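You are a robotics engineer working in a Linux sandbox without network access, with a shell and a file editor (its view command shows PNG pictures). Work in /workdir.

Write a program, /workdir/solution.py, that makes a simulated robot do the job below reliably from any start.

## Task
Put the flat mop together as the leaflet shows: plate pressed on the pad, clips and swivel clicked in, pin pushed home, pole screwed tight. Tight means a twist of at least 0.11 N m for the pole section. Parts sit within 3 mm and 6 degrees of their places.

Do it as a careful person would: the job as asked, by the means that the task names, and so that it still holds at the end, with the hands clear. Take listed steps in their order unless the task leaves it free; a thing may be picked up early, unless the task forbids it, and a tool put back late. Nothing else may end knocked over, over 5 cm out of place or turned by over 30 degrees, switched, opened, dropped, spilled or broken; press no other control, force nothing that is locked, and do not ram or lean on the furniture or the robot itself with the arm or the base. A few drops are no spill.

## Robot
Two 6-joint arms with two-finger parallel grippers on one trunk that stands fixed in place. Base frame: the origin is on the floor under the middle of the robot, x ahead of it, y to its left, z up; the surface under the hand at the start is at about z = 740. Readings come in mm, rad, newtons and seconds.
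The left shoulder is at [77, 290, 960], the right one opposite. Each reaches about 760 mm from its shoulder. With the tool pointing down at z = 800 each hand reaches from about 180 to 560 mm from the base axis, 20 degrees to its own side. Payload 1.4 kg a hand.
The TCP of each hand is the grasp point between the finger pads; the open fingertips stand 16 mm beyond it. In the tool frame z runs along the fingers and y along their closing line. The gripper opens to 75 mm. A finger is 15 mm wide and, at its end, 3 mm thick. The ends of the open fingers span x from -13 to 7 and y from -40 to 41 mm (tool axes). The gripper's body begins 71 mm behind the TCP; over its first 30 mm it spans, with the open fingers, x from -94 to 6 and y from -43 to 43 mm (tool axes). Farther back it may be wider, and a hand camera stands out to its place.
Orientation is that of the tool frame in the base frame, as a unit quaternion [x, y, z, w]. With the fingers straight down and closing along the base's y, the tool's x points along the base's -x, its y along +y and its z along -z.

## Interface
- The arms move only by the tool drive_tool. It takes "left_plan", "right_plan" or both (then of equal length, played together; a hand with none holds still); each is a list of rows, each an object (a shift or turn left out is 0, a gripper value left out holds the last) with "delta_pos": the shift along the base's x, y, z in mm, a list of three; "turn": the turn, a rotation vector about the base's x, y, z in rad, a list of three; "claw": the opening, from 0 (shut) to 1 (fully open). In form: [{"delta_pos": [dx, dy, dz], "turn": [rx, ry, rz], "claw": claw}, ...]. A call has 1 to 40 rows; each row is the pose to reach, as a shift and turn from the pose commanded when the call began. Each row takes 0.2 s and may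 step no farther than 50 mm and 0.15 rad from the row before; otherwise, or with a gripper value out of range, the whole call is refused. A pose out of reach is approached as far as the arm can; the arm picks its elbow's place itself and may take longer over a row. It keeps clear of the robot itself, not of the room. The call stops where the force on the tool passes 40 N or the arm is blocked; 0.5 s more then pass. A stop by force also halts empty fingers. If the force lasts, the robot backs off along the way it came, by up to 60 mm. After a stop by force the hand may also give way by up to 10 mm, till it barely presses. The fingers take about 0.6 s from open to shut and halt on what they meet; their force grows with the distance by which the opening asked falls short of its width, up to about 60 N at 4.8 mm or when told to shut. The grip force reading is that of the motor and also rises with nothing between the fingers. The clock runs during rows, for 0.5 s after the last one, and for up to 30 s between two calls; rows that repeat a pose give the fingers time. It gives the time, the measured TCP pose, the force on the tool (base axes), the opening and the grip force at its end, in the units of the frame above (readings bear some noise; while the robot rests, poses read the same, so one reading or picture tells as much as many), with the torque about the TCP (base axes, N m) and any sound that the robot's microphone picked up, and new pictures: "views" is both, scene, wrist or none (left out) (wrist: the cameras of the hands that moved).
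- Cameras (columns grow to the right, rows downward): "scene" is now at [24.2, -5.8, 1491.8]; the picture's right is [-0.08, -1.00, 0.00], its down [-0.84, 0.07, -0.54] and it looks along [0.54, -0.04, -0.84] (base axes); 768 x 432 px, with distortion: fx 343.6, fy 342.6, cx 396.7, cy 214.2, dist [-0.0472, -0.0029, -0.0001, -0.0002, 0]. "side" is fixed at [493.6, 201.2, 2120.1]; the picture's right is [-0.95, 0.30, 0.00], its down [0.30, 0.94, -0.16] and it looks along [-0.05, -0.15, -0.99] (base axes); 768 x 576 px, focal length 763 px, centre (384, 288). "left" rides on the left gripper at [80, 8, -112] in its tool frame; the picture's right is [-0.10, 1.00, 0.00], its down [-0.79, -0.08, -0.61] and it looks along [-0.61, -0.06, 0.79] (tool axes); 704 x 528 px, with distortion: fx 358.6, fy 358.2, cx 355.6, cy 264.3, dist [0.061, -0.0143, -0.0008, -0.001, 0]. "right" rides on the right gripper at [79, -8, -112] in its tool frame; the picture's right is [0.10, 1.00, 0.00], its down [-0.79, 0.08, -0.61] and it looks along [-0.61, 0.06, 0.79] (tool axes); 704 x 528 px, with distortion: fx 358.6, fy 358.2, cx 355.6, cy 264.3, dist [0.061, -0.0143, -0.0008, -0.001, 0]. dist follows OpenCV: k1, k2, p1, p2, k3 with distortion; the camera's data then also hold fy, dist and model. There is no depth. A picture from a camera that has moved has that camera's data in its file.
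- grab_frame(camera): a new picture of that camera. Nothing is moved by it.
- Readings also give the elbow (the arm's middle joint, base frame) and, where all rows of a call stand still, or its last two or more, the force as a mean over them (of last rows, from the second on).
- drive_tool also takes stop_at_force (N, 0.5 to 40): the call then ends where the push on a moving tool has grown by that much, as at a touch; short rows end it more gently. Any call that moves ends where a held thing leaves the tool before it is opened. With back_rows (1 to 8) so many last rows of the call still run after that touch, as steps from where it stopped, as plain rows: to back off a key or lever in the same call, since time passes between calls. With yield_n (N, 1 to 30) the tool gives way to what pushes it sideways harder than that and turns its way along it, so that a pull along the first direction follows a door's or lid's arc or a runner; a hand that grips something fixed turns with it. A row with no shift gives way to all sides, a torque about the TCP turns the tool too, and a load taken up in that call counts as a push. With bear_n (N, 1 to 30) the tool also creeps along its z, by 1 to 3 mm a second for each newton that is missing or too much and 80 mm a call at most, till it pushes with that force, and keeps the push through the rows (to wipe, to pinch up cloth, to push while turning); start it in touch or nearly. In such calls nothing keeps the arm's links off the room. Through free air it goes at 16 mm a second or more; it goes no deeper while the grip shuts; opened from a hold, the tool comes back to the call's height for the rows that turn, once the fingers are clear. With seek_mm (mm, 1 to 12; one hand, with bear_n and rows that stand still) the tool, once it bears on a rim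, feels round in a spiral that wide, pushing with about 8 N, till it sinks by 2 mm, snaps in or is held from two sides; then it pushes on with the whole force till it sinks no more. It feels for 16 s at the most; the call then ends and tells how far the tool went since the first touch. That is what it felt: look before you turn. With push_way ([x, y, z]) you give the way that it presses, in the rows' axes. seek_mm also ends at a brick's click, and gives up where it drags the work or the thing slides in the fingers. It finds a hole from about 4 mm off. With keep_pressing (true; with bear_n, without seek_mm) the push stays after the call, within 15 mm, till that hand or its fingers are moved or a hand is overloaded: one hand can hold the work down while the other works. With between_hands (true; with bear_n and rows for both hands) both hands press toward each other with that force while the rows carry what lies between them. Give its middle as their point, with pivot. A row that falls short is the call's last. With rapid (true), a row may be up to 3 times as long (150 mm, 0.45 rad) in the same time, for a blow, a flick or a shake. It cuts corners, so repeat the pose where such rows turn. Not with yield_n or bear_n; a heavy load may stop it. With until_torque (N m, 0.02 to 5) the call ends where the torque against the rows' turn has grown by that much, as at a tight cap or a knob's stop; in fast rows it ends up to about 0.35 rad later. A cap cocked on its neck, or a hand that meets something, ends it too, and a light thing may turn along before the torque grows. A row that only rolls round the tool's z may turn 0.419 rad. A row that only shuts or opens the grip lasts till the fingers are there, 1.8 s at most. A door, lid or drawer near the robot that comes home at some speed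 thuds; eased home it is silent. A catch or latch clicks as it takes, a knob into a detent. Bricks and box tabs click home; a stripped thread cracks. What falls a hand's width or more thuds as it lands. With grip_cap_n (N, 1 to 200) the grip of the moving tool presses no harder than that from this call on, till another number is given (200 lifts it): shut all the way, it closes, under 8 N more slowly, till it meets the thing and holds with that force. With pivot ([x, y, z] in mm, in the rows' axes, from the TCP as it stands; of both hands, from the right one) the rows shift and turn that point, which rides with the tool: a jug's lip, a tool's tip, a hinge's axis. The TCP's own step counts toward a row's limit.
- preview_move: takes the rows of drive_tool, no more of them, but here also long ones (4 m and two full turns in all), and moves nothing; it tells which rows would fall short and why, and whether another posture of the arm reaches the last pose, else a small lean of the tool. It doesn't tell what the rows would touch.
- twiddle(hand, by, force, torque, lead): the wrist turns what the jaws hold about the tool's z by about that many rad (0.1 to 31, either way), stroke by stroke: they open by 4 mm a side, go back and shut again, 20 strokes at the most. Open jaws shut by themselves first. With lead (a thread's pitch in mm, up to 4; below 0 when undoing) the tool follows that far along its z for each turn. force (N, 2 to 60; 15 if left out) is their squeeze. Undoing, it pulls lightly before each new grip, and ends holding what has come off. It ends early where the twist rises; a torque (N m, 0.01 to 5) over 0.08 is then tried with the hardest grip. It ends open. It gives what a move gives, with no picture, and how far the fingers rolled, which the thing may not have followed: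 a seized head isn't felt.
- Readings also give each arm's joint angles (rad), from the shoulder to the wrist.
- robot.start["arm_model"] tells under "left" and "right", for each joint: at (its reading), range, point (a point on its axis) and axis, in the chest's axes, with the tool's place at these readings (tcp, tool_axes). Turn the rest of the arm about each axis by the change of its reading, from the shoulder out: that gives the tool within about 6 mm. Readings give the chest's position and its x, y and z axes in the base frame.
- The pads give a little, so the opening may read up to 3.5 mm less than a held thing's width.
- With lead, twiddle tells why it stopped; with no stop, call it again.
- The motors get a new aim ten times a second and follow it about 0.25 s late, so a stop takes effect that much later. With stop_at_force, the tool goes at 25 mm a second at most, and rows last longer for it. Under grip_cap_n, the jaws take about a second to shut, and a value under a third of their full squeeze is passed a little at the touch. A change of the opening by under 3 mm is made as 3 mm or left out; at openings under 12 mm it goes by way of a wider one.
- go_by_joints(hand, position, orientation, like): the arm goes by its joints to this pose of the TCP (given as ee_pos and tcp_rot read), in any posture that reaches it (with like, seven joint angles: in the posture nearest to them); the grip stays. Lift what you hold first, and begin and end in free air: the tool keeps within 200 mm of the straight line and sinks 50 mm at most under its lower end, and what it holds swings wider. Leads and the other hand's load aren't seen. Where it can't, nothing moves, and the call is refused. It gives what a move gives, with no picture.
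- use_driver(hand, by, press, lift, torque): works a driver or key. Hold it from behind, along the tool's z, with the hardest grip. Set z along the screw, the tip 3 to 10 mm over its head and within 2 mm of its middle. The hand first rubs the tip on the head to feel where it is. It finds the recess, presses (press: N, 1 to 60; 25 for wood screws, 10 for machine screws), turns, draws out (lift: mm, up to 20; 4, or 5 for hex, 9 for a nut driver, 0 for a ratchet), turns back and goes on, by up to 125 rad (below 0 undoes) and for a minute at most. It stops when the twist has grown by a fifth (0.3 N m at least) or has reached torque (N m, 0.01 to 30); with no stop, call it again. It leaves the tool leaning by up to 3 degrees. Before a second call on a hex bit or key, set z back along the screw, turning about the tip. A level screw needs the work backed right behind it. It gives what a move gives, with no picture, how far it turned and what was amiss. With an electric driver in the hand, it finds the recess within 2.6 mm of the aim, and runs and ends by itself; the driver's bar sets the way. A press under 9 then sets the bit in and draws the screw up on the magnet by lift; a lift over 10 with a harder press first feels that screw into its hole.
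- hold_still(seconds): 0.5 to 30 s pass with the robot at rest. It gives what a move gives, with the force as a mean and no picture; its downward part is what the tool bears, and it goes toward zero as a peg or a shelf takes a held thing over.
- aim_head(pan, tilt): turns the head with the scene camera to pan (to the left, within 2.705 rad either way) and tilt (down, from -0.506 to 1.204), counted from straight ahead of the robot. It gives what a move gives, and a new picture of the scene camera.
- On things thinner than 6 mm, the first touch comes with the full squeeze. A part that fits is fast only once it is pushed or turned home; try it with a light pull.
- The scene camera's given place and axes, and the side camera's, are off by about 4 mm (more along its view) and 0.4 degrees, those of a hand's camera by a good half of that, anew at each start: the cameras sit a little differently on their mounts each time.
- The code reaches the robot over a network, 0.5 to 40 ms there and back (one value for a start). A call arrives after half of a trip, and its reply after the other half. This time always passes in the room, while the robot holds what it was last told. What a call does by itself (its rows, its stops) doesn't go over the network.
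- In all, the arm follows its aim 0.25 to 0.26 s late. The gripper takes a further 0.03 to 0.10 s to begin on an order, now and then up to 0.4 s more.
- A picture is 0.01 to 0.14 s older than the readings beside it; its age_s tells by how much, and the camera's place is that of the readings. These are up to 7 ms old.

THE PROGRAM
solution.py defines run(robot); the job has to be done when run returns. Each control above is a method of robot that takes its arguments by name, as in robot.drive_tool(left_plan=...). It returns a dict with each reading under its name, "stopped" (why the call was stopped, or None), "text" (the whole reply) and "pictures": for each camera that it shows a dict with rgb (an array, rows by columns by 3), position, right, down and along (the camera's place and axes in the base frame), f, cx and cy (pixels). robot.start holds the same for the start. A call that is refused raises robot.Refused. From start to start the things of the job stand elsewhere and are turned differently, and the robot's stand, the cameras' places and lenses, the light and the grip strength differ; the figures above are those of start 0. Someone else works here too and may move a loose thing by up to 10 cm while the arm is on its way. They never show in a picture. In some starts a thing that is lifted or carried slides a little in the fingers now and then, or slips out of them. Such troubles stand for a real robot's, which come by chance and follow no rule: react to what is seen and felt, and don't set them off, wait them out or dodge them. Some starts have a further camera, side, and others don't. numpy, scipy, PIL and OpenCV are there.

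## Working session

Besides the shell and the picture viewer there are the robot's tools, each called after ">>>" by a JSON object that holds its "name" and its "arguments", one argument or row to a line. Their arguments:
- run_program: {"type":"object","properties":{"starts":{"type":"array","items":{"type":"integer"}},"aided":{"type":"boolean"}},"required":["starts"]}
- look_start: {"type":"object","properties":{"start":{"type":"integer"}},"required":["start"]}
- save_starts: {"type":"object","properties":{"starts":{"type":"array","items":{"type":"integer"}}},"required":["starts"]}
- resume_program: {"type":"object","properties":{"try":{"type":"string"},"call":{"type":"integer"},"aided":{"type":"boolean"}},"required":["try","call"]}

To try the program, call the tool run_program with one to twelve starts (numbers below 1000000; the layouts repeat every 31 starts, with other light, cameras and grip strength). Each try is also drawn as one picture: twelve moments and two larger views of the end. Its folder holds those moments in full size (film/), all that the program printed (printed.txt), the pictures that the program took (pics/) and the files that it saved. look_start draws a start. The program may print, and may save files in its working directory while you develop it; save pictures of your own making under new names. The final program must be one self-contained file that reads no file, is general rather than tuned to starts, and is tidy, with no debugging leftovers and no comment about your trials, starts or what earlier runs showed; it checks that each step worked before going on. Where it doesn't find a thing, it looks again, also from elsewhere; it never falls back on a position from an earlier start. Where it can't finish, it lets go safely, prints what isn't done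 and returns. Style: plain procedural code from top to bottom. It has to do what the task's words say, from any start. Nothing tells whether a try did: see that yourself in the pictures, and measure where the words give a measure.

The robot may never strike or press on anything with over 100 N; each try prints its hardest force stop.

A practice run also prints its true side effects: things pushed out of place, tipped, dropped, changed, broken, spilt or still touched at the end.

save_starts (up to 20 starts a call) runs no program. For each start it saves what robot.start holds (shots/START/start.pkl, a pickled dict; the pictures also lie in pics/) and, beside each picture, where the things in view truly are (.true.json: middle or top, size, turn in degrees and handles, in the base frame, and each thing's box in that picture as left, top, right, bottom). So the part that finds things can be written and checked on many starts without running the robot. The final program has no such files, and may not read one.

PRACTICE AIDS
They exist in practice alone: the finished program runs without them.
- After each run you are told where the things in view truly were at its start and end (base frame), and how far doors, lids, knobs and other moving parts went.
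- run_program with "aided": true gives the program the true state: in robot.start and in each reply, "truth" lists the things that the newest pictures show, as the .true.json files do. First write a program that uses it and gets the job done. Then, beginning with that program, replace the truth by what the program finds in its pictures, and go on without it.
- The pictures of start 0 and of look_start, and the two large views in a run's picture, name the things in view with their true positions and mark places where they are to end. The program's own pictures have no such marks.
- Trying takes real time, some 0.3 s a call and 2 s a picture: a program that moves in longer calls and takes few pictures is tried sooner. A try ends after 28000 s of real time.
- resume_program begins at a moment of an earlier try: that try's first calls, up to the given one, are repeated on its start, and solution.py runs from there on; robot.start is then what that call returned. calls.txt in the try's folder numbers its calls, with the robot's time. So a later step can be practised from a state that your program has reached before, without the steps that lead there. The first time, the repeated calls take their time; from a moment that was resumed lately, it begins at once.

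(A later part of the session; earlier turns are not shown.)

```bash
cd /workdir && cat src/i_handle.py src/h_grasp.py
```

```text
# ---------------------------------------------------------------- taking, carrying and setting down


def grip_prior(hand, name):
    """How surely a held thing sits where it is thought to: it turns about the fingertips."""
    lever = np.eye(6)
    lever[:3, 3:] = -skew(apply(tool(hand), 7 * UP) - S["at"][name][:3, 3]) * (name != "plate")
    return lever.T @ belief((1.5, 0.7, 1.5), (3, 3, 3) if name in ("socket", "pole") else (1.2, 3, 1.2), tool(hand)[:3, :3]) @ lever


def held_body(hand):
    name = S["load"][hand][0]
    return body(mop_pieces() if name == "plate" else [(form_of(name), np.eye(4))], S["at"][name], grip_prior(hand, name))


def note_grip(hand, T):
    S["load"][hand] = (S["load"][hand][0], inv(tool(hand)) @ T)
    put(S["load"][hand][0], T)


def holds(hand):
    return -5 < S["opening"][hand] - S["width"][hand] < 2.5


def check_grip(hand):
    if not holds(hand):
        raise Trouble(f"the {hand} hand doesn't hold the {kind_of(S['load'][hand][0])}")


def look_at_load(hand, view):
    name, held = S["load"][hand][0], held_body(hand)
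    others = surroundings(name, *(S["seat"] if name == "plate" else ()))
    result = fit([view], [held], others, (14, 10, 7, 5, 3, 2, 2))[0]
    for _ in range(8):
        if result["score"] < 0.55:
            start = nudged(held["T"], S["rng"].multivariate_normal(np.zeros(6), 8 * np.linalg.inv(held["prior"])))
            again = fit([view], [dict(held, prior=held["prior"] / 16, start=start)], others, (20, 14, 10, 7, 5, 3, 2, 2))[0]
            result = again if again["score"] > result["score"] + 0.08 else result
    note('load', name, round(result['score'], 2), round(result['count']), D(twist(inv(tool(hand)) @ result['T'], S['load'][hand][1])))
    if result["score"] < 0.3:
        raise Trouble(f"the {kind_of(name)} doesn't sit well in the fingers")
    note_grip(hand, result["T"])


def check_load(hand):
    """See how a part sits in the fingers. Of the pole, the hand's own camera sees only the bare tube."""
    check_grip(hand)
    if S["load"][hand][0] != "pole":
        look_at_load(hand, hand_view(hand))


def approach(hand, name, G, opening):
    """Bring the open fingers to a pose on a thing, looking at it on the way. Tells whether it lay as it had seemed to."""
    T, bias = S["at"][name] @ G, np.zeros(6)
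    travel(hand, posture(hand, shifted(T, -STANDOFF * T[:3, 2])), opening)
    for standoff in (0.0,) if name == "pole" else (16.0, 0.0):
        result = spot(hand_view(hand), name)
        d = twist(result["T"] @ G, T) if result else np.full(6, np.inf)
        if np.linalg.norm(d[:3]) > 14 or np.linalg.norm(d[3:]) > 0.2:
            S["seen"].discard(name)
            slide(hand, shifted(T, -STANDOFF * T[:3, 2]))
            return False
        put(name, result["T"])
        T = result["T"] @ G
        lowest = apply(T, [(x, y * (opening - SPARE) / 2, 15) for x in (-4.6, 6.6) for y in (-1, 1)])[:, 2].min()
        T = shifted(T, UP * max(0, floor_under(name, result["T"]) + 2.5 - lowest))
        bias += come_in(hand, shifted(T, -standoff * T[:3, 2]), T[:3, 2], 0, bias) / (1.3 if standoff else 2.0)
    if miss(hand, T) > 2.0:
        come_in(hand, T, T[:3, 2], 0, bias)
    note('at grasp', D(twist(tool(hand), T)))
    return True


def take(hand, name, grasp):
    """Pick a part up. Tells whether it lay as it had seemed to."""
    G, width = (GRASPS[kind_of(name)][key][grasp] for key in ("T", "width"))
    if not approach(hand, name, G, open_for(width)):
        return False
    set_grip(hand, 0.0)
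    grip = inv(tool(hand)) @ S["at"][name]
    grip[1, 3] -= (grip @ G)[1, 3]
    S["load"][hand], S["width"][hand] = (name, grip), width
    S["seen"].discard(name)
    check_grip(hand)
    slide(hand, shifted(tool(hand), UP * (36 if name == "pole" else 22)), free=False)
    check_load(hand)
    return True


def tool_for(hand, place):
    return place @ inv(S["load"][hand][1])


def carry(hand, place):
    """Bring the held part to a place in the air, and see whether it still sits in the fingers as it did."""
    for _ in range(2):
        travel(hand, posture(hand, tool_for(hand, place)))
        check_load(hand)
        if miss(hand, tool_for(hand, place)) < 10:
            break


def let_go(hand):
    """Open the fingers without dragging the part and back the hand off."""
    load, S["load"][hand] = S["load"][hand], None
    if load and load[0] == "plate":
        settle_mop(5, 2)
    set_grip(hand, min(75.0, S["opening"][hand] + 18))
    T = tool(hand)
    slide(hand, shifted(T, -STANDOFF * T[:3, 2]))


def settle_mop(mm=3.0, degrees=0.7):
    put("plate", level(S["at"]["plate"], plate_height()))
    plate_may_have_moved(mm, degrees)


def set_down(hand, place):
    name = S["load"][hand][0]
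    carry(hand, shifted(place, 22 * UP))
    come_in(hand, tool_for(hand, place), -UP, 3.0)
    note('set down', name, D(twist(S['at'][name], place)))
    let_go(hand)
    put(name, resting(name, place[:3, :3], apply(S["at"][name], middle_of(name))) if name != "plate" else S["at"][name])
    S["seen"].add(name)
    if not spot(hand_view(hand), name):
        S["upset"].add(name)
        S["seen"].discard(name)


def fetch(name, goals, depth=STANDOFF):
    """Take a part so that it can go to one of its goals, setting it down to take it anew if need be."""
    for _ in range(8):
        if name not in S["seen"]:
            inspect(name)
        hand, grasp, place, last = plan(name, goals(), depth)
        note('plan', name, hand, 'final' if last else 'relay', GRASPS[kind_of(name)]['width'][grasp], 'tilts', np.degrees([tool_tilts(name, S['at'][name])[grasp], tool_tilts(name, place)[grasp]]), place[:3, 3])
        if take(hand, name, grasp):
            if last:
                return hand, place
            set_down(hand, place)
    raise Trouble(f"no good grasp on the {kind_of(name)}")


def move_aside(name):
    inspect(name)
    here, good = pick_costs(name)
    cost, hand, grasp, place = cheapest(here, by_relay(name, {}, [np.eye(3)], good))
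    if not np.isfinite(cost):
        cost, hand, grasp, place = cheapest(here, by_relay(name, {}, rests_of(name), good))
    if not np.isfinite(cost) or not take(hand, name, grasp):
        raise Trouble(f"the {kind_of(name)} can't be moved aside")
    set_down(hand, place)


def put_away(hand):
    """Lay down what a hand holds at a free place: the pole on its side, other things turned as they are."""
    name, T = S["load"][hand][0], S["at"][S["load"][hand][0]]
    R = T[:3, :3] if name != "plate" else spin(2, heading(T))
    if name == "pole":
        up = unit(np.cross(T[:3, 2], tool(hand)[:3, 1]))
        R = frame(-up * np.sign(up @ tool(hand)[:3, 2]), T[:3, 2]).T @ R
    if name == "plate":
        places = np.array([pose(spin(2, a) @ R, (x, y, plate_height())) for x in range(240, 600, 20) for y in range(-300, 301, 30) for a in (-0.3, 0, 0.3)])
        cost = mop_room_cost(places, ("plate",)) + np.linalg.norm(places[:, :3, 3] - T[:3, 3], axis=1) / 100
        places = places[np.argsort(cost)[:np.isfinite(cost).sum()]]
    else:
        places = [resting(name, spin(2, a) @ R, point) for point, _ in free_spots(name) for a in sorted(np.arange(-3, 3.2, 0.4), key=abs)]
    for place in places:
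        q, ok = joints_for(hand, tool_for(hand, shifted(place, np.outer((2, 30), UP))), 0.1)
        if (ok.all() and clearance(hand, q, open_for(S["width"][hand]), skip=(name,), alone=True).min() > 0
                and clearance(hand, q, 0.0, S["load"][hand], floor=TABLE - 30, alone=True).min() > 8
                and table_margin(apply(place, corners_of(name))).min() > (40 if name == "pole" else 0)):
            travel(hand, q[1])
            break
    else:
        place = resting(name, T[:3, :3], apply(T, middle_of(name)))
    slide(hand, tool_for(hand, place), 4.0, free=False)
    let_go(hand)


def back_off(hand):
    """Get a hand out of the work after a trouble; what it has lost or can't use is left to be found anew."""
    if parked(hand):
        return
    press((hand, tool(hand), 0 * UP), ramp=8)
    if S["load"][hand]:
        name = S["load"][hand][0]
        S["upset"].add(name)
        if holds(hand):
            slide(hand, shifted(tool(hand), 32 * UP), free=False)
            put_away(hand)
        S["load"][hand] = None
        if name == "plate":
            settle_mop(30, 10)
        else:
            put(name, resting(name, rest_like(name, S["at"][name]), apply(S["at"][name], middle_of(name))))
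    set_grip(hand, min(75.0, S["opening"][hand] + 18 * (S["opening"][hand] > 3)), grip_cap_n=200)
    T = tool(hand)
    for way in (-T[:3, 2], UP):
        if straight(hand, T, shifted(T, 40 * way)) is not None:
            return slide(hand, shifted(T, 40 * way), free=False)


# ---------------------------------------------------------------- choosing grasps
# A pinch is a point of a part for the fingertips, a closing line, the width there, and its cost for the
# last move and for carrying. A grasp is a pinch with the tool turned somehow about the closing line.

ROUND = [spin(2, a) @ EX for a in np.arange(0, math.pi - 0.01, math.pi / 12)]
PINCHES = {
    "plate": [((0, 0, z), axis, width, cost, cost) for z, cost in ((21, 0), (22.5, 0.3), (24, 0.7)) for axis, width in ((EX, 48.6), (EY, 40.6))],
    "clip": [((0, 0, z), axis, width, cost + more, cost + more) for z, cost in ((18, 0), (19.5, 0.3), (21, 0.7), (14, 0.2), (11, 0.5))
             for axis, width, more in ((EX, 26, 0), (EY, 62, 0.8))],
    "fork": [((0, 0, 35), EY, 26, 0, 0), ((0, 0, 24), EX, 34, 0.6, 0.6), ((0, 0, 17), EX, 34, 9, 0.1)]
    + [((0, y, z), EX, 34, 9, 0.3) for y in (-4, 4) for z in (15, 20)],
    "socket": [((0, 0, z), axis, 29, cost + 2.5 * axis[1] ** 2, cost) for z, cost in ((57, 0), (68, 0.4)) for axis in ROUND],
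    "pin": [((0, -12, 0) + side * lift, np.cross(EY, side), 16, cost, cost) for side in (UP, -UP, EX, -EX)
            for lift, cost in ((1, 0.4), (2.5, 0), (4.5, 0.5))],
    "pole": [((0, 0, 170), axis, 21.6, 0, 0) for axis in ROUND],
}
IDEAL_TILT = {"plate": 0.1, "clip": 0.0, "fork": 0.1, "socket": 0.5, "pin": 0.6, "pole": 1.08}
STANDOFF, SPARE, RELAY = 45.0, 22.0, 1.5
BENCH = pose(spin(2, 1.22), (405, 20, TABLE + PAD_TOP))


def grasp_table(kind):
    rows = [(pose(frame(np.cross(axis, (0, 0, 1) if abs(axis[2]) < 0.5 else EY), s * np.asarray(axis)) @ spin(1, a), point)
             @ pose(None, (0, 0, -7)), width, last, carry)
            for point, axis, width, last, carry in PINCHES[kind] for s in (1, -1)
            for a in np.radians(np.arange(0, 360, 10 if kind in ("socket", "pole") else 5))]
    rows = [row for row in rows if kind != "pole" or abs(row[0][2, 2]) < 0.55]
    return dict(zip(("T", "width", "last", "carry"), map(np.array, zip(*rows))))


GRASPS = {kind: grasp_table(kind) for kind in PINCHES}


def open_for(width):
    return min(75.0, width + SPARE)


def floor_under(name, place):
    """The table's height as the cameras have it round a part: no higher than the part's lowest point."""
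    return max(TABLE - 5, min(TABLE, place[2, 3] - foot_of(name, place[:3, :3])))


def grasp_costs(hand, name, place, among, depth=None):
    """What it costs to have these grasps on a part at this place (inf where they can't be had or left).

    With a depth, the place is a seat that the part is pushed into from so far.
    """
    table, cost = GRASPS[kind_of(name)], np.full(len(GRASPS[kind_of(name)]["T"]), np.inf)
    way = way_in(name, place) if depth else -UP
    index = np.flatnonzero(among)
    T = place @ table["T"][index]
    index, T = index[T[:, 2, 2] < 0.1], T[T[:, 2, 2] < 0.1]
    q, ok = joints_for(hand, T, 0.07)
    index, T, q = index[ok], T[ok], q[ok]
    back, ok = joints_for(hand, shifted(T, -STANDOFF * T[:, :3, 2]), 0.02)
    ok &= joints_for(hand, shifted(T, -(depth or STANDOFF) * way), 0.02)[1]
    before, floor = dict(S["at"]), floor_under(name, place)
    put(name, place)
    for width in np.unique(table["width"][index[ok]]):
        some = np.flatnonzero(ok & (table["width"][index] == width))
        for postures, opening, skip in ((q, open_for(width), ()), (q, width, (name,)), ((2 * q + back) / 3, open_for(width), ()),
                                        (back, open_for(width), ())):
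            if len(some):
                some = some[clearance(hand, postures[some], opening, None, skip, floor, OTHER[hand] not in S["busy"]) > 1.0]
        margin = np.minimum(q[some] - Q_LOW, Q_HIGH - q[some])
        cost[index[some]] = 2 * np.exp(-margin / 0.15).sum(1) + 12 * np.maximum(0, 1.2 - q[some, 2]) ** 2 + 0.1 * np.abs(q[some, 5])
        if depth and name not in ("socket", "pole"):
            cost[index[some]] += 1.2 * np.maximum(0, softness(hand, q[some], way) - 3.2)
        if depth and name == "pole":
            cost[index[some]] += np.maximum(0, 2.1 - stroke_of(hand, T[some], place[:3, 3])) * 4
    S["at"] = before
    return cost


def orbit(T, point, angles):
    """Tool poses turned clockwise, as seen from above, about the upright line through a point."""
    return pose(None, point) @ pose(spin(2, -np.asarray(angles))) @ pose(None, -point) @ T[..., None, :, :]


def stroke_of(hand, T, point):
    """How far the tool can go clockwise round a point from these poses."""
    return 0.1 * np.cumprod(joints_for(hand, orbit(T, point, np.arange(0.1, 3.0, 0.1)), 0.1)[1], -1).sum(-1)


def way_in(name, place):
    return place[:3, 1] if name == "pin" else -UP


def tool_tilts(name, place):
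    return np.arccos(np.clip(-(place @ GRASPS[kind_of(name)]["T"])[:, 2, 2], -1, 1))


def goal_costs(name, goals, depth):
    """For each hand and grasp: what the rest of the way costs, and the place to go to next."""
    table, onward = GRASPS[kind_of(name)], {}
    for hand in HANDS:
        costs = np.array([grasp_costs(hand, name, goal, table["last"] < 5, depth) + table["last"]
                          + 3 * np.abs(tool_tilts(name, goal) - IDEAL_TILT[kind_of(name)]) for goal in goals])
        onward[hand] = costs.min(0), np.array(goals)[costs.argmin(0)]
    return onward


def free_spots(name, count=7):
    """Places on the table, well apart from each other, where a part may be set down for a while."""
    grid = np.array([(x, y, TABLE + 12) for x in range(230, 560, 20) for y in range(-480, 481, 20)], float)
    things = obstacles((name,))[1:]
    room = gaps(grid[:, None], np.zeros(1), things, 130.0)
    cost = 3 * np.maximum(0, 1 - room / 110) + np.abs(grid[:, 0] - 350) / 200 + np.abs(np.abs(grid[:, 1]) - 230) / 400
    cost += 4 * np.maximum(0, 1 - table_margin(grid) / 140) + S["rng"].uniform(0, 0.2, len(grid))
    cost[(room < 45) | (table_margin(grid) < 45) | kept_free(grid)] = np.inf
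    spots = []
    for _ in range(count):
        if np.isfinite(cost.min()):
            spots.append((grid[cost.argmin()], cost.min()))
            cost[np.linalg.norm(grid - spots[-1][0], axis=1) < 110] = np.inf
    return spots


def mop_room_cost(places, skip):
    """How tight it would be for the plate at these places (inf where there is no room)."""
    grid = np.array([(x, y, 3) for x in np.linspace(-170, 170, 12) for y in (-52, 0, 52)])
    points = grid @ places[:, :3, :3].transpose(0, 2, 1) + places[:, None, :3, 3]
    room, margin = gaps(points, np.full(len(grid), 6.0), obstacles(skip), 70.0), table_margin(points).min(1)
    return np.where((room > 12) & (margin > 0), 6 * (1 - room / 70) ** 2 + 20 * np.maximum(0, 1 - margin / 25), np.inf)


def kept_free(points):
    """Which points lie where the mop is to be put together."""
    return (np.abs(apply(inv(BENCH), points)[:, :2]) < (215, 100)).all(1)


def handling_costs(hand, name, place, among):
    return grasp_costs(hand, name, place, among) + np.maximum(0, tool_tilts(name, place) - 0.5) * (name != "pole")


def by_relay(name, onward, rests, wanted):
    """The costs of the wanted grasps if the part is set down on a free spot and taken anew for the way onward."""
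    carry = GRASPS[kind_of(name)]["carry"]
    result = {hand: (np.full(len(carry), np.inf), np.tile(np.eye(4), (len(carry), 1, 1))) for hand in HANDS}
    turns = [spin(2, yaw) @ R for R in rests for yaw in np.arange(0, 2 * math.pi, math.pi / (2 if name == "socket" and R[2, 2] > 0.9 else 6))]
    for point, spot_cost in free_spots(name):
        for place in (resting(name, R, point) for R in turns):
            then = min((cost + carry + handling_costs(hand, name, place, cost < cost.min() + 3)).min()
                       for hand, (cost, _) in onward.items()) if onward else 0.0
            for hand in HANDS:
                cost, places = result[hand]
                least = then + 0.5 * spot_cost + RELAY
                total = least + handling_costs(hand, name, place, wanted[hand] & (least < cost))
                places[total < cost] = place
                np.minimum(cost, total, out=cost)
    return result


def cheapest(here, onward):
    return min((((here[hand] + cost).min(), hand, (here[hand] + cost).argmin(), places[(here[hand] + cost).argmin()])
                for hand, (cost, places) in onward.items()), key=lambda choice: choice[0])


def pick_costs(name):
    carry = GRASPS[kind_of(name)]["carry"]
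    here = {hand: handling_costs(hand, name, S["at"][name], np.isfinite(carry)) + carry for hand in HANDS}
    least = min(cost.min() for cost in here.values())
    return here, {hand: cost < least + 5 for hand, cost in here.items()}


def plan(name, goals, depth=STANDOFF):
    """How to take a part next: (hand, grasp, where to, whether that is its goal)."""
    (here, good), at_goal = pick_costs(name), goal_costs(name, goals, depth)
    ideal = min(cost.min() for cost, _ in at_goal.values())
    if not np.isfinite(ideal):
        raise Trouble(f"the place of the {kind_of(name)} is out of reach")
    direct = best = cheapest(here, at_goal)
    standing, lying = [spin(0, QUARTER * (name == "pole"))], [R for R in rests_of(name) if abs(R[2, 2]) < 0.1 and name != "pin"]
    if best[0] > ideal + min(cost.min() for cost in here.values()) + RELAY + 1 and name != "plate":
        best = min(best, cheapest(here, by_relay(name, at_goal, standing, good)), key=lambda choice: choice[0])
        if best[0] > ideal + 12:
            once = by_relay(name, at_goal, standing, dict.fromkeys(HANDS, np.ones(len(here["left"]), bool)))
            onward = {hand: (np.minimum(at_goal[hand][0], once[hand][0]), None) for hand in HANDS}
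            best = min(best, cheapest(here, by_relay(name, onward, lying or standing, good)), key=lambda choice: choice[0])
    if not np.isfinite(best[0]):
        raise Trouble(f"the {kind_of(name)} can't be taken as it lies")
    return *best[1:], best is direct
```

```bash
cd /workdir && cat src/e_robot.py
```

```text
# ---------------------------------------------------------------- moving the arms
# The arms are commanded by joint angles, which are turned into rows of the nominal tool pose.


def call(control, **arguments):
    try:
        reply = getattr(S["robot"], control)(**arguments)
    except S["robot"].Refused as refusal:
        raise Trouble(f"a move was refused ({refusal})") from None
    take_readings(reply)
    return reply


def read_pose(reply, hand):
    return pose(Rotation.from_quat(reply[hand + "_tcp_rot"]).as_matrix(), reply[hand + "_ee_pos"])


def take_readings(reply):
    for hand in HANDS:
        if hand + "_ee_pos" in reply:
            S["read"][hand] = read_pose(reply, hand)
            S["q"][hand] = (np.delete(reply[hand + "_joint angles"], 2) + nominal_joints(hand, S["read"][hand])[0]) / 2
            S["opening"][hand] = reply[hand + "_opening"]
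            S["force"][hand] = np.array(reply[hand + "_contact_force"])
            S["torque"][hand] = np.array(reply[hand + "_wrist_torque"])
            if S["load"][hand]:
                put(S["load"][hand][0], tool(hand) @ S["load"][hand][1])
    S["sounds"] += [str(reply["heard"])] if reply.get("heard") else []


def put(name, T):
    """Note where a thing is; what sits on the plate goes with it."""
    S["at"][name] = T
    if name == "plate":
        for part, seat in S["seat"].items():
            S["at"][part] = T @ seat


def holder_of(name):
    return next((hand for hand in HANDS if S["load"][hand] and S["load"][hand][0] == name), None)


def tool(hand):
    return tool_at(hand, S["q"][hand])


def send(plans, **options):
    """Play joint rows {hand: (rows, opening)}. The fingers move during the last rows; an opening of None holds the grip."""
    length = max(len(rows) for rows, _ in plans.values())
    for first in range(0, length, 40):
        arguments, ends = {}, {}
        for hand, (rows, opening) in plans.items():
            part = np.asarray(rows)[np.minimum(np.arange(first, min(first + 40, length)), len(rows) - 1)]
            steps = [twist(T, S["aim"][hand]) for T in chain(hand, part)[4]]
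            grip = {} if opening is None else {"claw": float(np.clip(opening / 75, 0, 1))}
            arguments[hand + "_plan"] = [{"delta_pos": d[:3].tolist(), "turn": d[3:].tolist(), **(grip if k >= length - 7 else {})}
                                         for k, d in enumerate(steps, first)]
            ends[hand] = part[-1]
        if len(S["busy"]) > 1 and any("would fall short" in key for key in call("preview_move", **arguments)):
            raise Trouble("the arms would be in each other's way")
        reply = call("drive_tool", **arguments, **options)
        short = [str(value) for key, value in reply.items() if "out of reach" in key]
        for hand in plans:
            S["cmd"][hand] = S["q"][hand] if reply["stopped"] or short else ends[hand]
            S["aim"][hand] = chain(hand, S["cmd"][hand])[4]
        if reply["stopped"] or short:
            S["adrift"].update(plans)
            raise Trouble(reply["stopped"] or short[0])


def timed(hand, path, speed):
    """Rows that follow a joint path from the present command at `speed` mm a row, easing in and out."""
    path = np.vstack([S["cmd"][hand], path])
    path = np.vstack([between(a, b, 0.02) for a, b in zip(path, path[1:])])
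    T = chain(hand, path)[4]
    turn = np.arccos(np.clip((np.einsum("nij,nij->n", T[1:, :3, :3], T[:-1, :3, :3]) - 1) / 2, -1, 1))
    cost = np.maximum(np.linalg.norm(np.diff(T[:, :3, 3], axis=0), axis=1) / speed, turn / min(0.14, speed / 250))
    length = np.r_[0, np.cumsum(np.maximum(cost, np.abs(np.diff(path, axis=0)).max(1) / 0.16) + 1e-9)]
    n = math.ceil(length[-1] + 1.5)
    pace = np.minimum(1, 0.4 * np.minimum(np.arange(1, n + 1), np.arange(n, 0, -1)))
    if pace.sum() < length[-1]:
        pace = np.insert(pace, n // 2, 1.0)
    at = np.cumsum(pace) * length[-1] / pace.sum()
    return np.column_stack([np.interp(at, length, path[:, j]) for j in range(6)])


def follow(hand, path, speed=40.0, opening=None, rest=0):
    rows = timed(hand, path, speed)
    send({hand: (np.vstack([rows] + [rows[-1]] * rest), opening)})


WEIGHTS = {"plate": 2.0, "pole": 0.8}
PARK = np.array([-1.5, -0.25, 1.5, 1.25, math.pi / 2, 0.0])
RUN_UP = 18.0


def parked(hand):
    return np.abs(S["q"][hand] - PARK).max() < 0.1


def park(hand):
    """Take an arm out to its side. If one of its moves was cut short, its command is set afresh there."""
    S["busy"].discard(hand)
    if not parked(hand):
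        follow(hand, route(hand, PARK, S["opening"][hand]), 42.0)
    if hand in S["adrift"]:
        S["adrift"].discard(hand)
        note('adrift', np.degrees(S['q'][hand] - PARK))
        T = chain(hand, PARK)[4]
        call("go_by_joints", hand=hand, position=T[:3, 3].tolist(), orientation=Rotation.from_matrix(T[:3, :3]).as_quat().tolist(),
             like=np.insert(PARK, 2, 0.0).tolist())
        S["cmd"][hand], S["aim"][hand] = PARK, T
        note('afresh', np.degrees(S['q'][hand] - PARK))


def travel(hand, goal, opening=None):
    """Go to a posture by a clear way; the other arm makes room first, unless it has work there."""
    if OTHER[hand] not in S["busy"]:
        park(OTHER[hand])
    path = route(hand, goal, max(S["opening"][hand], opening or 0))
    follow(hand, led(hand, path), 28.0 if S["load"][hand] else 42.0, opening, rest=1)
    if np.linalg.norm(tool(hand)[:3, 3] - tool_at(hand, goal)[:3, 3]) > 25:
        raise Trouble(f"the {hand} arm didn't get to its place")


def give(hand, q, force, moment=(0, 0, 0)):
    """How far the joints' command has to lead for the tool to push (N) and twist (N m) like this."""
    return jacobian(hand, q).T @ np.r_[np.asarray(force) / 1000, moment] / STIFFNESS


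def sag(hand, q):
    return give(hand, q, UP * WEIGHTS.get(S["load"][hand][0], 0.0)) if S["load"][hand] else np.zeros(6)


def led(hand, path):
    """Commands that make the joints follow a path in spite of their friction and the load."""
    lift, last, rows = sag(hand, path[-1]), S["q"][hand], []
    lag = np.clip(S["cmd"][hand] - last - lift, -1.4 * FRICTION, 1.4 * FRICTION)
    for q in path:
        moving = np.abs(q - last) > 0.007
        lag, last = np.where(moving, 0.85 * np.sign(q - last) * FRICTION, lag), np.where(moving, q, last)
        rows.append(q + lift + lag)
    return np.array(rows)


def posture(hand, T):
    q, ok = joints_for(hand, T, 0.0)
    if not ok:
        raise Trouble(f"out of the {hand} arm's reach")
    return q


def miss(hand, T):
    return np.linalg.norm(twist(T, tool(hand)) * (1, 1, 0.6, 40, 40, 40))


def slide(hand, T, speed=10.0, opening=None, free=True):
    """Move the tool along a straight line."""
    path = straight(hand, tool(hand), T, speed)
    if path is None:
        raise Trouble(f"no straight way for the {hand} arm")
    if len(path) > 2:
        path = np.insert(path, -1, 0.3 * path[-2] + 0.7 * path[-1], axis=0)
    send({hand: (led(hand, path[1:]), opening)})
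    if free and miss(hand, T) > 14:
        raise Trouble(f"something is in the {hand} hand's way")


def come_in(hand, T, way, beyond=0.0, bias=0.0, start=-RUN_UP):
    """Draw back from a pose and run up to it in one even stroke, so that every joint arrives sliding.

    Gives what the joints lack at the end; that is the bias for the next stroke.
    """
    z = np.r_[start, np.arange(start, beyond - 0.5, 2.0), beyond, beyond][:, None]
    q, ok = joints_for(hand, shifted(T, z * way), 0.0)
    if not ok.all():
        raise Trouble(f"out of the {hand} arm's reach")
    slope = (posture(hand, T) - posture(hand, shifted(T, -6 * way))) / 6
    wind_up = np.maximum(0, 1.8 * FRICTION - 12 * np.abs(slope)) * np.clip((z + 6) / 12, -1, 0)
    rows = q + sag(hand, q[-1]) + bias + np.sign(slope) * (FRICTION * np.clip((z + 15) / 3, -1, 1) + wind_up)
    send({hand: (np.vstack([timed(hand, rows[:1], 9.0), rows[1:]]), None)})
    if not beyond and miss(hand, T) > 14:
        raise Trouble(f"something is in the {hand} hand's way")
    return q[-1] - S["q"][hand]


def set_grip(hand, opening, **options):
    send({hand: (np.array([S["cmd"][hand]] * 3), opening)}, **options)


def leaning(hand, T, force, moment=(0, 0, 0)):
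    """The command that asks for a pose and, on top of it, a push (N) and a twist (N m) at the tool's point."""
    q = posture(hand, T)
    lead = give(hand, q, force, moment)
    d = twist(*chain(hand, np.array([q + lead, q]))[4])
    lead /= max(1, np.linalg.norm(d[:3]) / MOST_LEAD[0], np.linalg.norm(d[3:]) / MOST_LEAD[1])
    return np.clip(q + sag(hand, q) + lead + np.clip(lead, -FRICTION, FRICTION), Q_LOW + 0.005, Q_HIGH - 0.005)


def press(*pushes, ramp=4.0):
    """Build up pushes (hand, pose, force, twist) slowly and hold them. Tells whether the arms could."""
    try:
        plans = {}
        for hand, *push in pushes:
            goal = leaning(hand, *push)
            d = twist(*chain(hand, np.array([goal, S["cmd"][hand]]))[4])
            count = math.ceil(max(1, np.linalg.norm(d[:3]) / (2 * ramp), np.linalg.norm(d[3:]) / (0.015 * ramp)))
            plans[hand] = np.vstack([np.linspace(S["cmd"][hand], goal, count + 1)[1:], goal, goal]), None
        send(plans)
    except Trouble as trouble:
        note('press failed', trouble)
        return False
    return True


def clear_the_view():
    """Raise both hands above everything and swing the arms out to the sides."""
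    for stage in ("up", "out"):
        plans = {}
        for hand in HANDS:
            T = tool(hand)
            if stage == "up":
                out = unit((T[:3, 3] - arm_base(hand)) * (1, 1, 0))
                goal = turned(shifted(T, UP * (1085 - T[2, 3])), np.cross(out, UP) * 0.6, T[:3, 3] * (1, 1, 0) + 1085 * UP)
                d = twist(goal, T)
                path = joints_for(hand, np.array([nudged(T, d * np.r_[[k] * 3, [k ** 1.5] * 3]) for k in np.linspace(0.1, 1, 10)]))[0]
                path = np.clip(path, Q_LOW + 0.02, Q_HIGH - 0.02)
            else:
                path = [np.r_[S["q"][hand][0], PARK[1:]], PARK]
            plans[hand] = (timed(hand, path, 40.0), 75.0)
        send(plans)


def begin(robot):
    degree = math.radians(1)
    mean = np.r_[0, 0, 0, np.array([0, -0.3, 0, 0.35, 0.3, 0, 0, 0, 0.03, 0.02, 0.7]) * degree]
    spread = np.diag(np.r_[1, 1, 1, np.array([0.2, 0.3, 0.6, 0.5, 0.5, 2.5, 2.5, 2, 0.03, 0.06, 0.2]) * degree] ** 2)
    shared = np.diag(np.r_[10, 10, 1.5, np.zeros(11)] ** 2)
    S.clear()
    S.update(robot=robot, sounds=[], rng=np.random.default_rng(0), table=(pose(None, (450, 0, TABLE)), np.array([200.0, 450.0])),
             x=np.r_[mean, mean, 0, 0, 0], P=block_diag(np.block([[spread + shared, shared], [shared, spread + shared]]), np.eye(3)),
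             **{key: {} for key in ("at", "seat", "read", "q", "opening", "force", "torque", "gain", "mount", "used", "width")},
             **{key: set() for key in ("seen", "upset", "busy", "adrift", "done")}, load=dict.fromkeys(HANDS))
    take_readings(robot.start)
    S["aim"], S["cmd"] = dict(S["read"]), dict(S["q"])
    for hand in HANDS:
        S["mount"][hand] = inv(S["read"][hand]) @ camera_pose(robot.start["pictures"][hand])
```

```bash
cd /workdir && cat src/g_find.py
```

```text
# ---------------------------------------------------------------- close looks and calibration
# Every close look at the resting plate refines the arms' calibration (a Kalman filter whose last three
# states are the plate's shift and turn on the table).

JOINT_NOISE = np.radians([0.2, 0.15, 0.15, 0.25, 0.2, 0.2])


def mop_pieces(*without):
    return [(FORMS["plate"], np.eye(4))] + [(form_of(name), seat) for name, seat in S["seat"].items() if name not in ("pad", *without)]


def plate_may_have_moved(mm=30.0, degrees=10.0):
    S["P"][28:, 28:] += np.diag([mm, mm, math.radians(degrees)]) ** 2


def plate_height():
    return TABLE + (PAD_TOP if "pad" in S["seat"] else 0)


def plate_error(hand, seen, x):
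    """The twist from where the plate should lie to where a camera's sight of it puts it, and its slope in the states."""
    def error(x):
        lying = nudged(level(S["at"]["plate"], plate_height()), np.r_[x[28:30], 0, 0, 0, x[30]])
        return twist(tool_at(hand, S["q"][hand], x) @ S["mount"][hand] @ seen, lying)

    at = error(x)
    return at, np.array([error(x + 1e-5 * step) - at for step in np.eye(len(x))]).T / 1e-5


def arm_noise(hand, point):
    J = jacobian(hand, S["q"][hand])
    J[:3] -= skew(point - tool(hand)[:3, 3]) @ J[3:]
    return J @ np.diag(JOINT_NOISE ** 2) @ J.T + np.linalg.inv(belief(0.5, 0.1))


def sight_plate(view):
    """Fit the resting plate in a hand's view and learn from it. Gives the fit, in the frame of the corrected view."""
    hand, expected = view["hand"], S["at"]["plate"]
    H = plate_error(hand, inv(view["T"]) @ expected, S["x"])[1]
    noise = arm_noise(hand, expected[:3, 3])
    cov, best = H @ S["P"] @ H.T + 2 * noise, None
    wide = np.sqrt(np.trace(cov[:3, :3])) > 8
    for attempt in range(8 if wide else 3):
        start = nudged(expected, S["rng"].multivariate_normal(np.zeros(6), cov) * min(attempt, 0.6))
        result = fit([view], [body(mop_pieces(), expected, np.linalg.inv(cov), start)], surroundings("plate", *S["seat"]),
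                     (40, 28, 20, 14, 10, 7, 5, 3, 2, 2) if wide or attempt else (12, 8, 5, 3, 2, 2))[0]
        best = result if best is None or result["score"] > best["score"] else best
        if best["score"] > 0.72:
            break
    if best["score"] < 0.45 or best["count"] < 40:
        return None
    seen, x = inv(view["T"]) @ best["T"], S["x"]
    repeats = sum(np.abs(q - S["q"][hand]).max() < 0.2 for q in S["used"].setdefault(hand, []))
    noise = (noise + 0.4 * np.linalg.inv(best["info"] + belief(100, 30))) * (1 + repeats) ** 2
    for _ in range(3):
        error, H = plate_error(hand, seen, x)
        error = error + H @ (S["x"] - x)
        spread = H @ S["P"] @ H.T + noise
        K = S["P"] @ H.T @ np.linalg.inv(spread)
        x = S["x"] - K @ error
    best["surprise"] = error @ np.linalg.solve(spread, error)
    if best["surprise"] < 40:
        S["used"][hand].append(S["q"][hand])
        put("plate", nudged(level(expected, plate_height()), np.r_[x[28:30], 0, 0, 0, x[30]]))
        S["x"], S["P"] = np.r_[x[:28], 0, 0, 0], S["P"] - K @ H @ S["P"]
        view["T"] = tool(hand) @ S["mount"][hand]
    return dict(best, T=view["T"] @ seen)


def viewpoint(hand, point, name, distance=(190, 260), roll=None, avoid=(), slope=(50, 88), room=22, toward=None):
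    """A clear posture from which a hand's camera sees a point, unlike the sight lines in `avoid`."""
    rng, n = S["rng"], 900
    down, azimuth = np.radians(rng.uniform(*slope, n)), rng.uniform(-math.pi, math.pi, n)
    sight = np.column_stack([np.cos(down) * np.cos(azimuth), np.cos(down) * np.sin(azimuth), -np.sin(down)])
    far = rng.uniform(distance[0], distance[1] + 150, n)
    R = spin(2, azimuth) @ spin(1, down + math.pi / 2) @ spin(2, rng.uniform(-math.pi, math.pi, n)) @ spin(0, -0.22)
    T = pose(R, point - sight * far[:, None]) @ inv(S["mount"][hand])
    q, ok = joints_for(hand, T, 0.12)
    cost = np.maximum(0, far - distance[1]) / 40 + 2 * np.abs(down - math.radians(sum(slope) / 2))
    cost += 0.4 * np.abs(q - S["q"][hand])[:, 3:].sum(1) if roll is None else 3 * np.abs(q[:, 5] - roll)
    if toward is not None:
        cost += 5 * (1 - np.cos(azimuth - math.atan2(toward[1], toward[0])))
    for line in avoid:
        cost += 4 * np.maximum(0, sight @ line - 0.8) / 0.2
    best = np.flatnonzero(ok)[np.argsort(cost[ok])][:120]
    if len(best):
        best = best[clearance(hand, q[best], 75, floor=TABLE + 15, alone=OTHER[hand] not in S["busy"]) > room]
    blockers = [(form, U) for form, U in surroundings(name, "pad", "plate")] + [({"solids": [SHELF]}, np.eye(4))]
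    for k in best:
        eye = point - sight[k] * far[k]
        if not any(crosses(form["solids"], apply(inv(U), eye), apply(inv(U), point)[None], 6, 0.8)[0] for form, U in blockers):
            return q[k], sight[k]
    return None, None


def align_camera(hand, views):
    """Correct where a hand's camera sits, by how it sees the open fingers."""
    fits = [fit_one(dict(view, T=S["mount"][hand], free=np.ones_like(view["free"])), finger_edges(hand), np.eye(4),
                    belief(2.2, 0.25), reaches=(14, 14, 10, 7, 5, 3, 2, 2)) for view in views]
    best = max(fits, key=lambda result: result["score"])
    if best["score"] > 0.55:
        S["mount"][hand] = inv(best["T"]) @ S["mount"][hand]


def calibrate(hand):
    """Look at the plate from three postures to learn how this arm differs from its readings."""
    learnt, lines, shots = 0, [], []
    for roll in (-1.2, 0.0, 1.2, -0.6, 0.6):
        q, line = viewpoint(hand, S["at"]["plate"][:3, 3], "plate", (240, 320), roll, lines, (40, 85), 40)
        if q is not None and learnt < 3:
            travel(hand, q, 75.0)
            lines.append(line)
            shots.append(hand_view(hand))
            if len(shots) == 1:
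                mount = S["mount"][hand]
            S["mount"][hand] = mount
            align_camera(hand, shots)
            shots[-1]["T"] = tool(hand) @ S["mount"][hand]
            result = spot_plate(shots[-1])
            learnt += result is not None
            note(hand, 'calibrate', result and (round(result['score'], 2), round(result['surprise'], 1)))
    if learnt < 2:
        raise Trouble(f"the {hand} camera doesn't find the plate")


def plate_lies_flat():
    return abs(S["at"]["plate"][2, 3] - plate_height()) < 4 and S["at"]["plate"][2, 2] > math.cos(0.03)


def leaning_plate(view, T):
    """Fit the plate where it lies on other things."""
    prior = belief((10, 10, 8), (6, 3, 4), T[:3, :3])
    starts = [T] + [nudged(T, S["rng"].multivariate_normal(np.zeros(6), 0.5 * np.linalg.inv(prior))) for _ in range(5)]
    best = max((fit([view], [body(mop_pieces(), T, prior, start)], surroundings("plate", *S["seat"]), (20, 14, 10, 7, 5, 3, 2, 2))[0]
                for start in starts), key=lambda result: result["score"])
    note('leaning plate', round(best['score'], 2), round(best['count']), best['T'][2])
    if best["score"] < 0.55 or best["count"] < 40:
        return None
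    put("plate", best["T"])
    return best


def spot_plate(view):
    """Find the resting plate in a hand's view, also if it has been moved or leans on something."""
    before = S["at"]["plate"]
    result = sight_plate(view) if plate_lies_flat() else leaning_plate(view, before)
    if result is not None and result.get("surprise", 0) < 40:
        return result
    found = result or search(view, "plate", before[:3, 3], 200, apart=S["seat"])
    if not found or found.get("match", 1) < 0.25:
        return None
    T = level(nearest_twin("plate", found["T"], before), plate_height())
    put("plate", T)
    plate_may_have_moved()
    result = sight_plate(view)
    if result is None or result["surprise"] >= 40:
        result = leaning_plate(view, shifted(T, 6 * UP))
    if result is None:
        put("plate", before)
    return result


def spot(view, name):
    """Find a resting thing in a hand's view, first where it was and then round there, and note its place."""
    if name == "plate":
        return spot_plate(view)
    T, result = S["at"][name], None
    if name in S["seen"] or name in ("pad", "holder", "pole"):
        result = fit_one(view, form_of(name), T, belief((5, 5, 2), (1, 1, 5)), surroundings(name), (14, 10, 7, 5, 3, 2, 2))
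    if result is None or result["score"] < 0.62:
        found = search(view, name, apply(T, middle_of(name)), 160, [rest_like(name, T)])
        if found and found["match"] > 0.25 and (result is None or found["score"] > result["score"] + 0.08):
            result = dict(found, T=nearest_twin(name, found["T"], T))
    note('spot', name, result and (round(result['score'], 2), round(result['count']), round(result.get('match', 9), 2), twist(result['T'], T) * (1, 1, 1, 57, 57, 57)))
    if result is None or result["score"] < 0.4 or result["count"] < 15:
        return None
    put(name, result["T"])
    S["seen"].add(name)
    return result


def hands_by_distance(point):
    return sorted(HANDS, key=lambda hand: np.linalg.norm((point - arm_base(hand))[:2]))


def close_view(name, point, distance, slope, lines, toward=None):
    """A hand's view of a point from another side than the sight lines so far, or None."""
    for hand in hands_by_distance(point):
        q, line = viewpoint(hand, point, name, distance, avoid=lines, slope=slope, toward=toward)
        if q is not None:
            travel(hand, q, 75.0)
            lines.append(line)
            return hand_view(hand)
    return None


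def glance(name):
    """Look at a resting thing from close by, from another side if need be. Tells whether it is there."""
    lines = []
    for _ in range(3):
        view = close_view(name, apply(S["at"][name], middle_of(name)), (190, 240) if name in SMALL_PARTS else (280, 340),
                          (30, 60) if name in ("socket", "pole") else (50, 85), lines)
        if view and spot(view, name):
            return True
    return False


def inspect(name):
    """Make sure how a thing lies. If it isn't where it was, the head looks for it, and then the hands do."""
    for stage in range(4):
        if stage == 1:
            look_round()
        elif stage > 1:
            hunt(name)
        if examine(name) if name in S["upset"] and kind_of(name) in RESTS else glance(name):
            S["upset"].discard(name)
            return
        S["upset"].add(name)
    raise Trouble(f"the {kind_of(name)} can't be found")


def examine(name):
    """Tell from three sides how a thing lies that has fallen or been knocked. Tells whether it is there."""
    point, lines = apply(S["at"][name], middle_of(name)), []
    views = [close_view(name, point, (280, 340) if name == "pole" else (180, 240), slope, lines) for slope in ((55, 80), (32, 52), (32, 52))]
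    views = [view for view in views if view]
    masks, best = [own_pixels(view, name) for view in views], None
    starts = [T for rest in rests_of(name) for view in views[:2] for _, T, _ in candidates(view, name, point, 70, [rest])[:2]]
    for T in starts:
        for lean in (1.5, 14):
            loose = [dict(view, loose=belief(1.5, 0.2)) for view in views]
            result = fit(loose, [body([(form_of(name), np.eye(4))], T, belief((10, 10, 2 + lean / 2), (lean, lean, 12)))],
                         surroundings(name), (20, 14, 10, 7, 5, 3, 2, 2))[0]
            cover = np.mean([overlap(view, name, result["T"], *mask) for view, mask in zip(loose, masks)])
            result.update(cover=cover, merit=result["score"] + 1.5 * cover - 0.06 * (lean > 2))
            best = result if best is None or result["merit"] > best["merit"] else best
    note('examine', name, len(views), best and (round(best['score'], 2), round(best['cover'], 2), best['T'][2, :3], apply(best['T'], middle_of(name))), truly(kind_of(name)))
    if best is None or best["score"] < (0.3 if best["cover"] > 0.3 else 0.55):
        return False
    put(name, best["T"])
    S["seen"].add(name)
    return True


def hunt(name):
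    """Search the table with the hands' cameras for a thing that the head's camera doesn't find."""
    overview, near = S["overview"], S["at"][name][:3, 3] if name in S["at"] else None
    grid = np.array([(x, y, TABLE + 25) for x in range(160, 721, 20) for y in range(-600, 601, 20)], float)
    grid = grid[table_margin(grid) > 0]
    uv = np.clip(project(overview, grid).round().astype(int), 0, np.array(overview["free"].shape[::-1]) - 1)
    hidden = (silhouette(overview, TALL, 3) | (overview["free"] == 0))[uv[:, 1], uv[:, 0]]
    chance = 0.02 + hidden * (grid[:, 0] < 660) + (0 if near is None else 4 * np.exp(-(np.linalg.norm(grid - near, axis=1) / 120) ** 2))
    chance *= gaps(grid[:, None], np.zeros(1), obstacles((name,)), 45.0) > 0
    covered = np.linalg.norm(grid[:, None] - grid, axis=2) < 110
    for _ in range(20):
        point = grid[(covered @ chance).argmax()]
        chance *= np.where(np.linalg.norm(grid - point, axis=1) < 110, 0.05, 1)
        hand = hands_by_distance(point)[0]
        q, _ = viewpoint(hand, point, name, (280, 340), slope=(45, 88))
        if q is not None:
            travel(hand, q, 75.0)
            found = search(hand_view(hand), name, apart=S["seat"] if name == "plate" else ())
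            note('hunt', name, point, found and (round(found['match'], 2), round(found['score'], 2)))
            if found and found["match"] > 0.4 and found["score"] > 0.35:
                put(name, found["T"])
                return
    raise Trouble(f"the {kind_of(name)} can't be found")


def look_round():
    """Park both arms and find the loose things anew with the head's camera; what it doesn't see well keeps its place."""
    for hand in HANDS:
        park(hand)
    before = dict(S["at"])
    names = [name for name in THINGS if name not in S["seat"] and (name != "plate" or not S["seat"] or name in S["upset"])]
    matches = survey(head_view(), names)
    note('look round', {name: round(matches.get(name, 0), 2) for name in names}, S['upset'])
    for name in (name for name in names if name in before):
        T = S["at"].get(name)
        moved = T is not None and np.linalg.norm(apply(T, middle_of(name)) - apply(before[name], middle_of(name))) > 16
        if T is None or not (name in S["upset"] or (moved and matches[name] > 0.5)):
            put(name, before[name])
        elif name == "plate":
            put(name, level(nearest_twin(name, T, before[name]), plate_height()))
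            plate_may_have_moved(10, 2)
        elif rest_like(name, before[name]) is not rest_like(name, T):
            S["upset"].add(name)
    S["seen"].clear()


SMALL_PARTS = ("socket", "pin", "fork", "clip1", "clip2")
PARTS = ("plate", "pad", "pole", "socket", "pin", "fork", "clip1", "clip2")
THINGS = ("leaflet", "plate", "pad", "holder", "pole", "socket", "pin", "fork", "clip1", "clip2")
```

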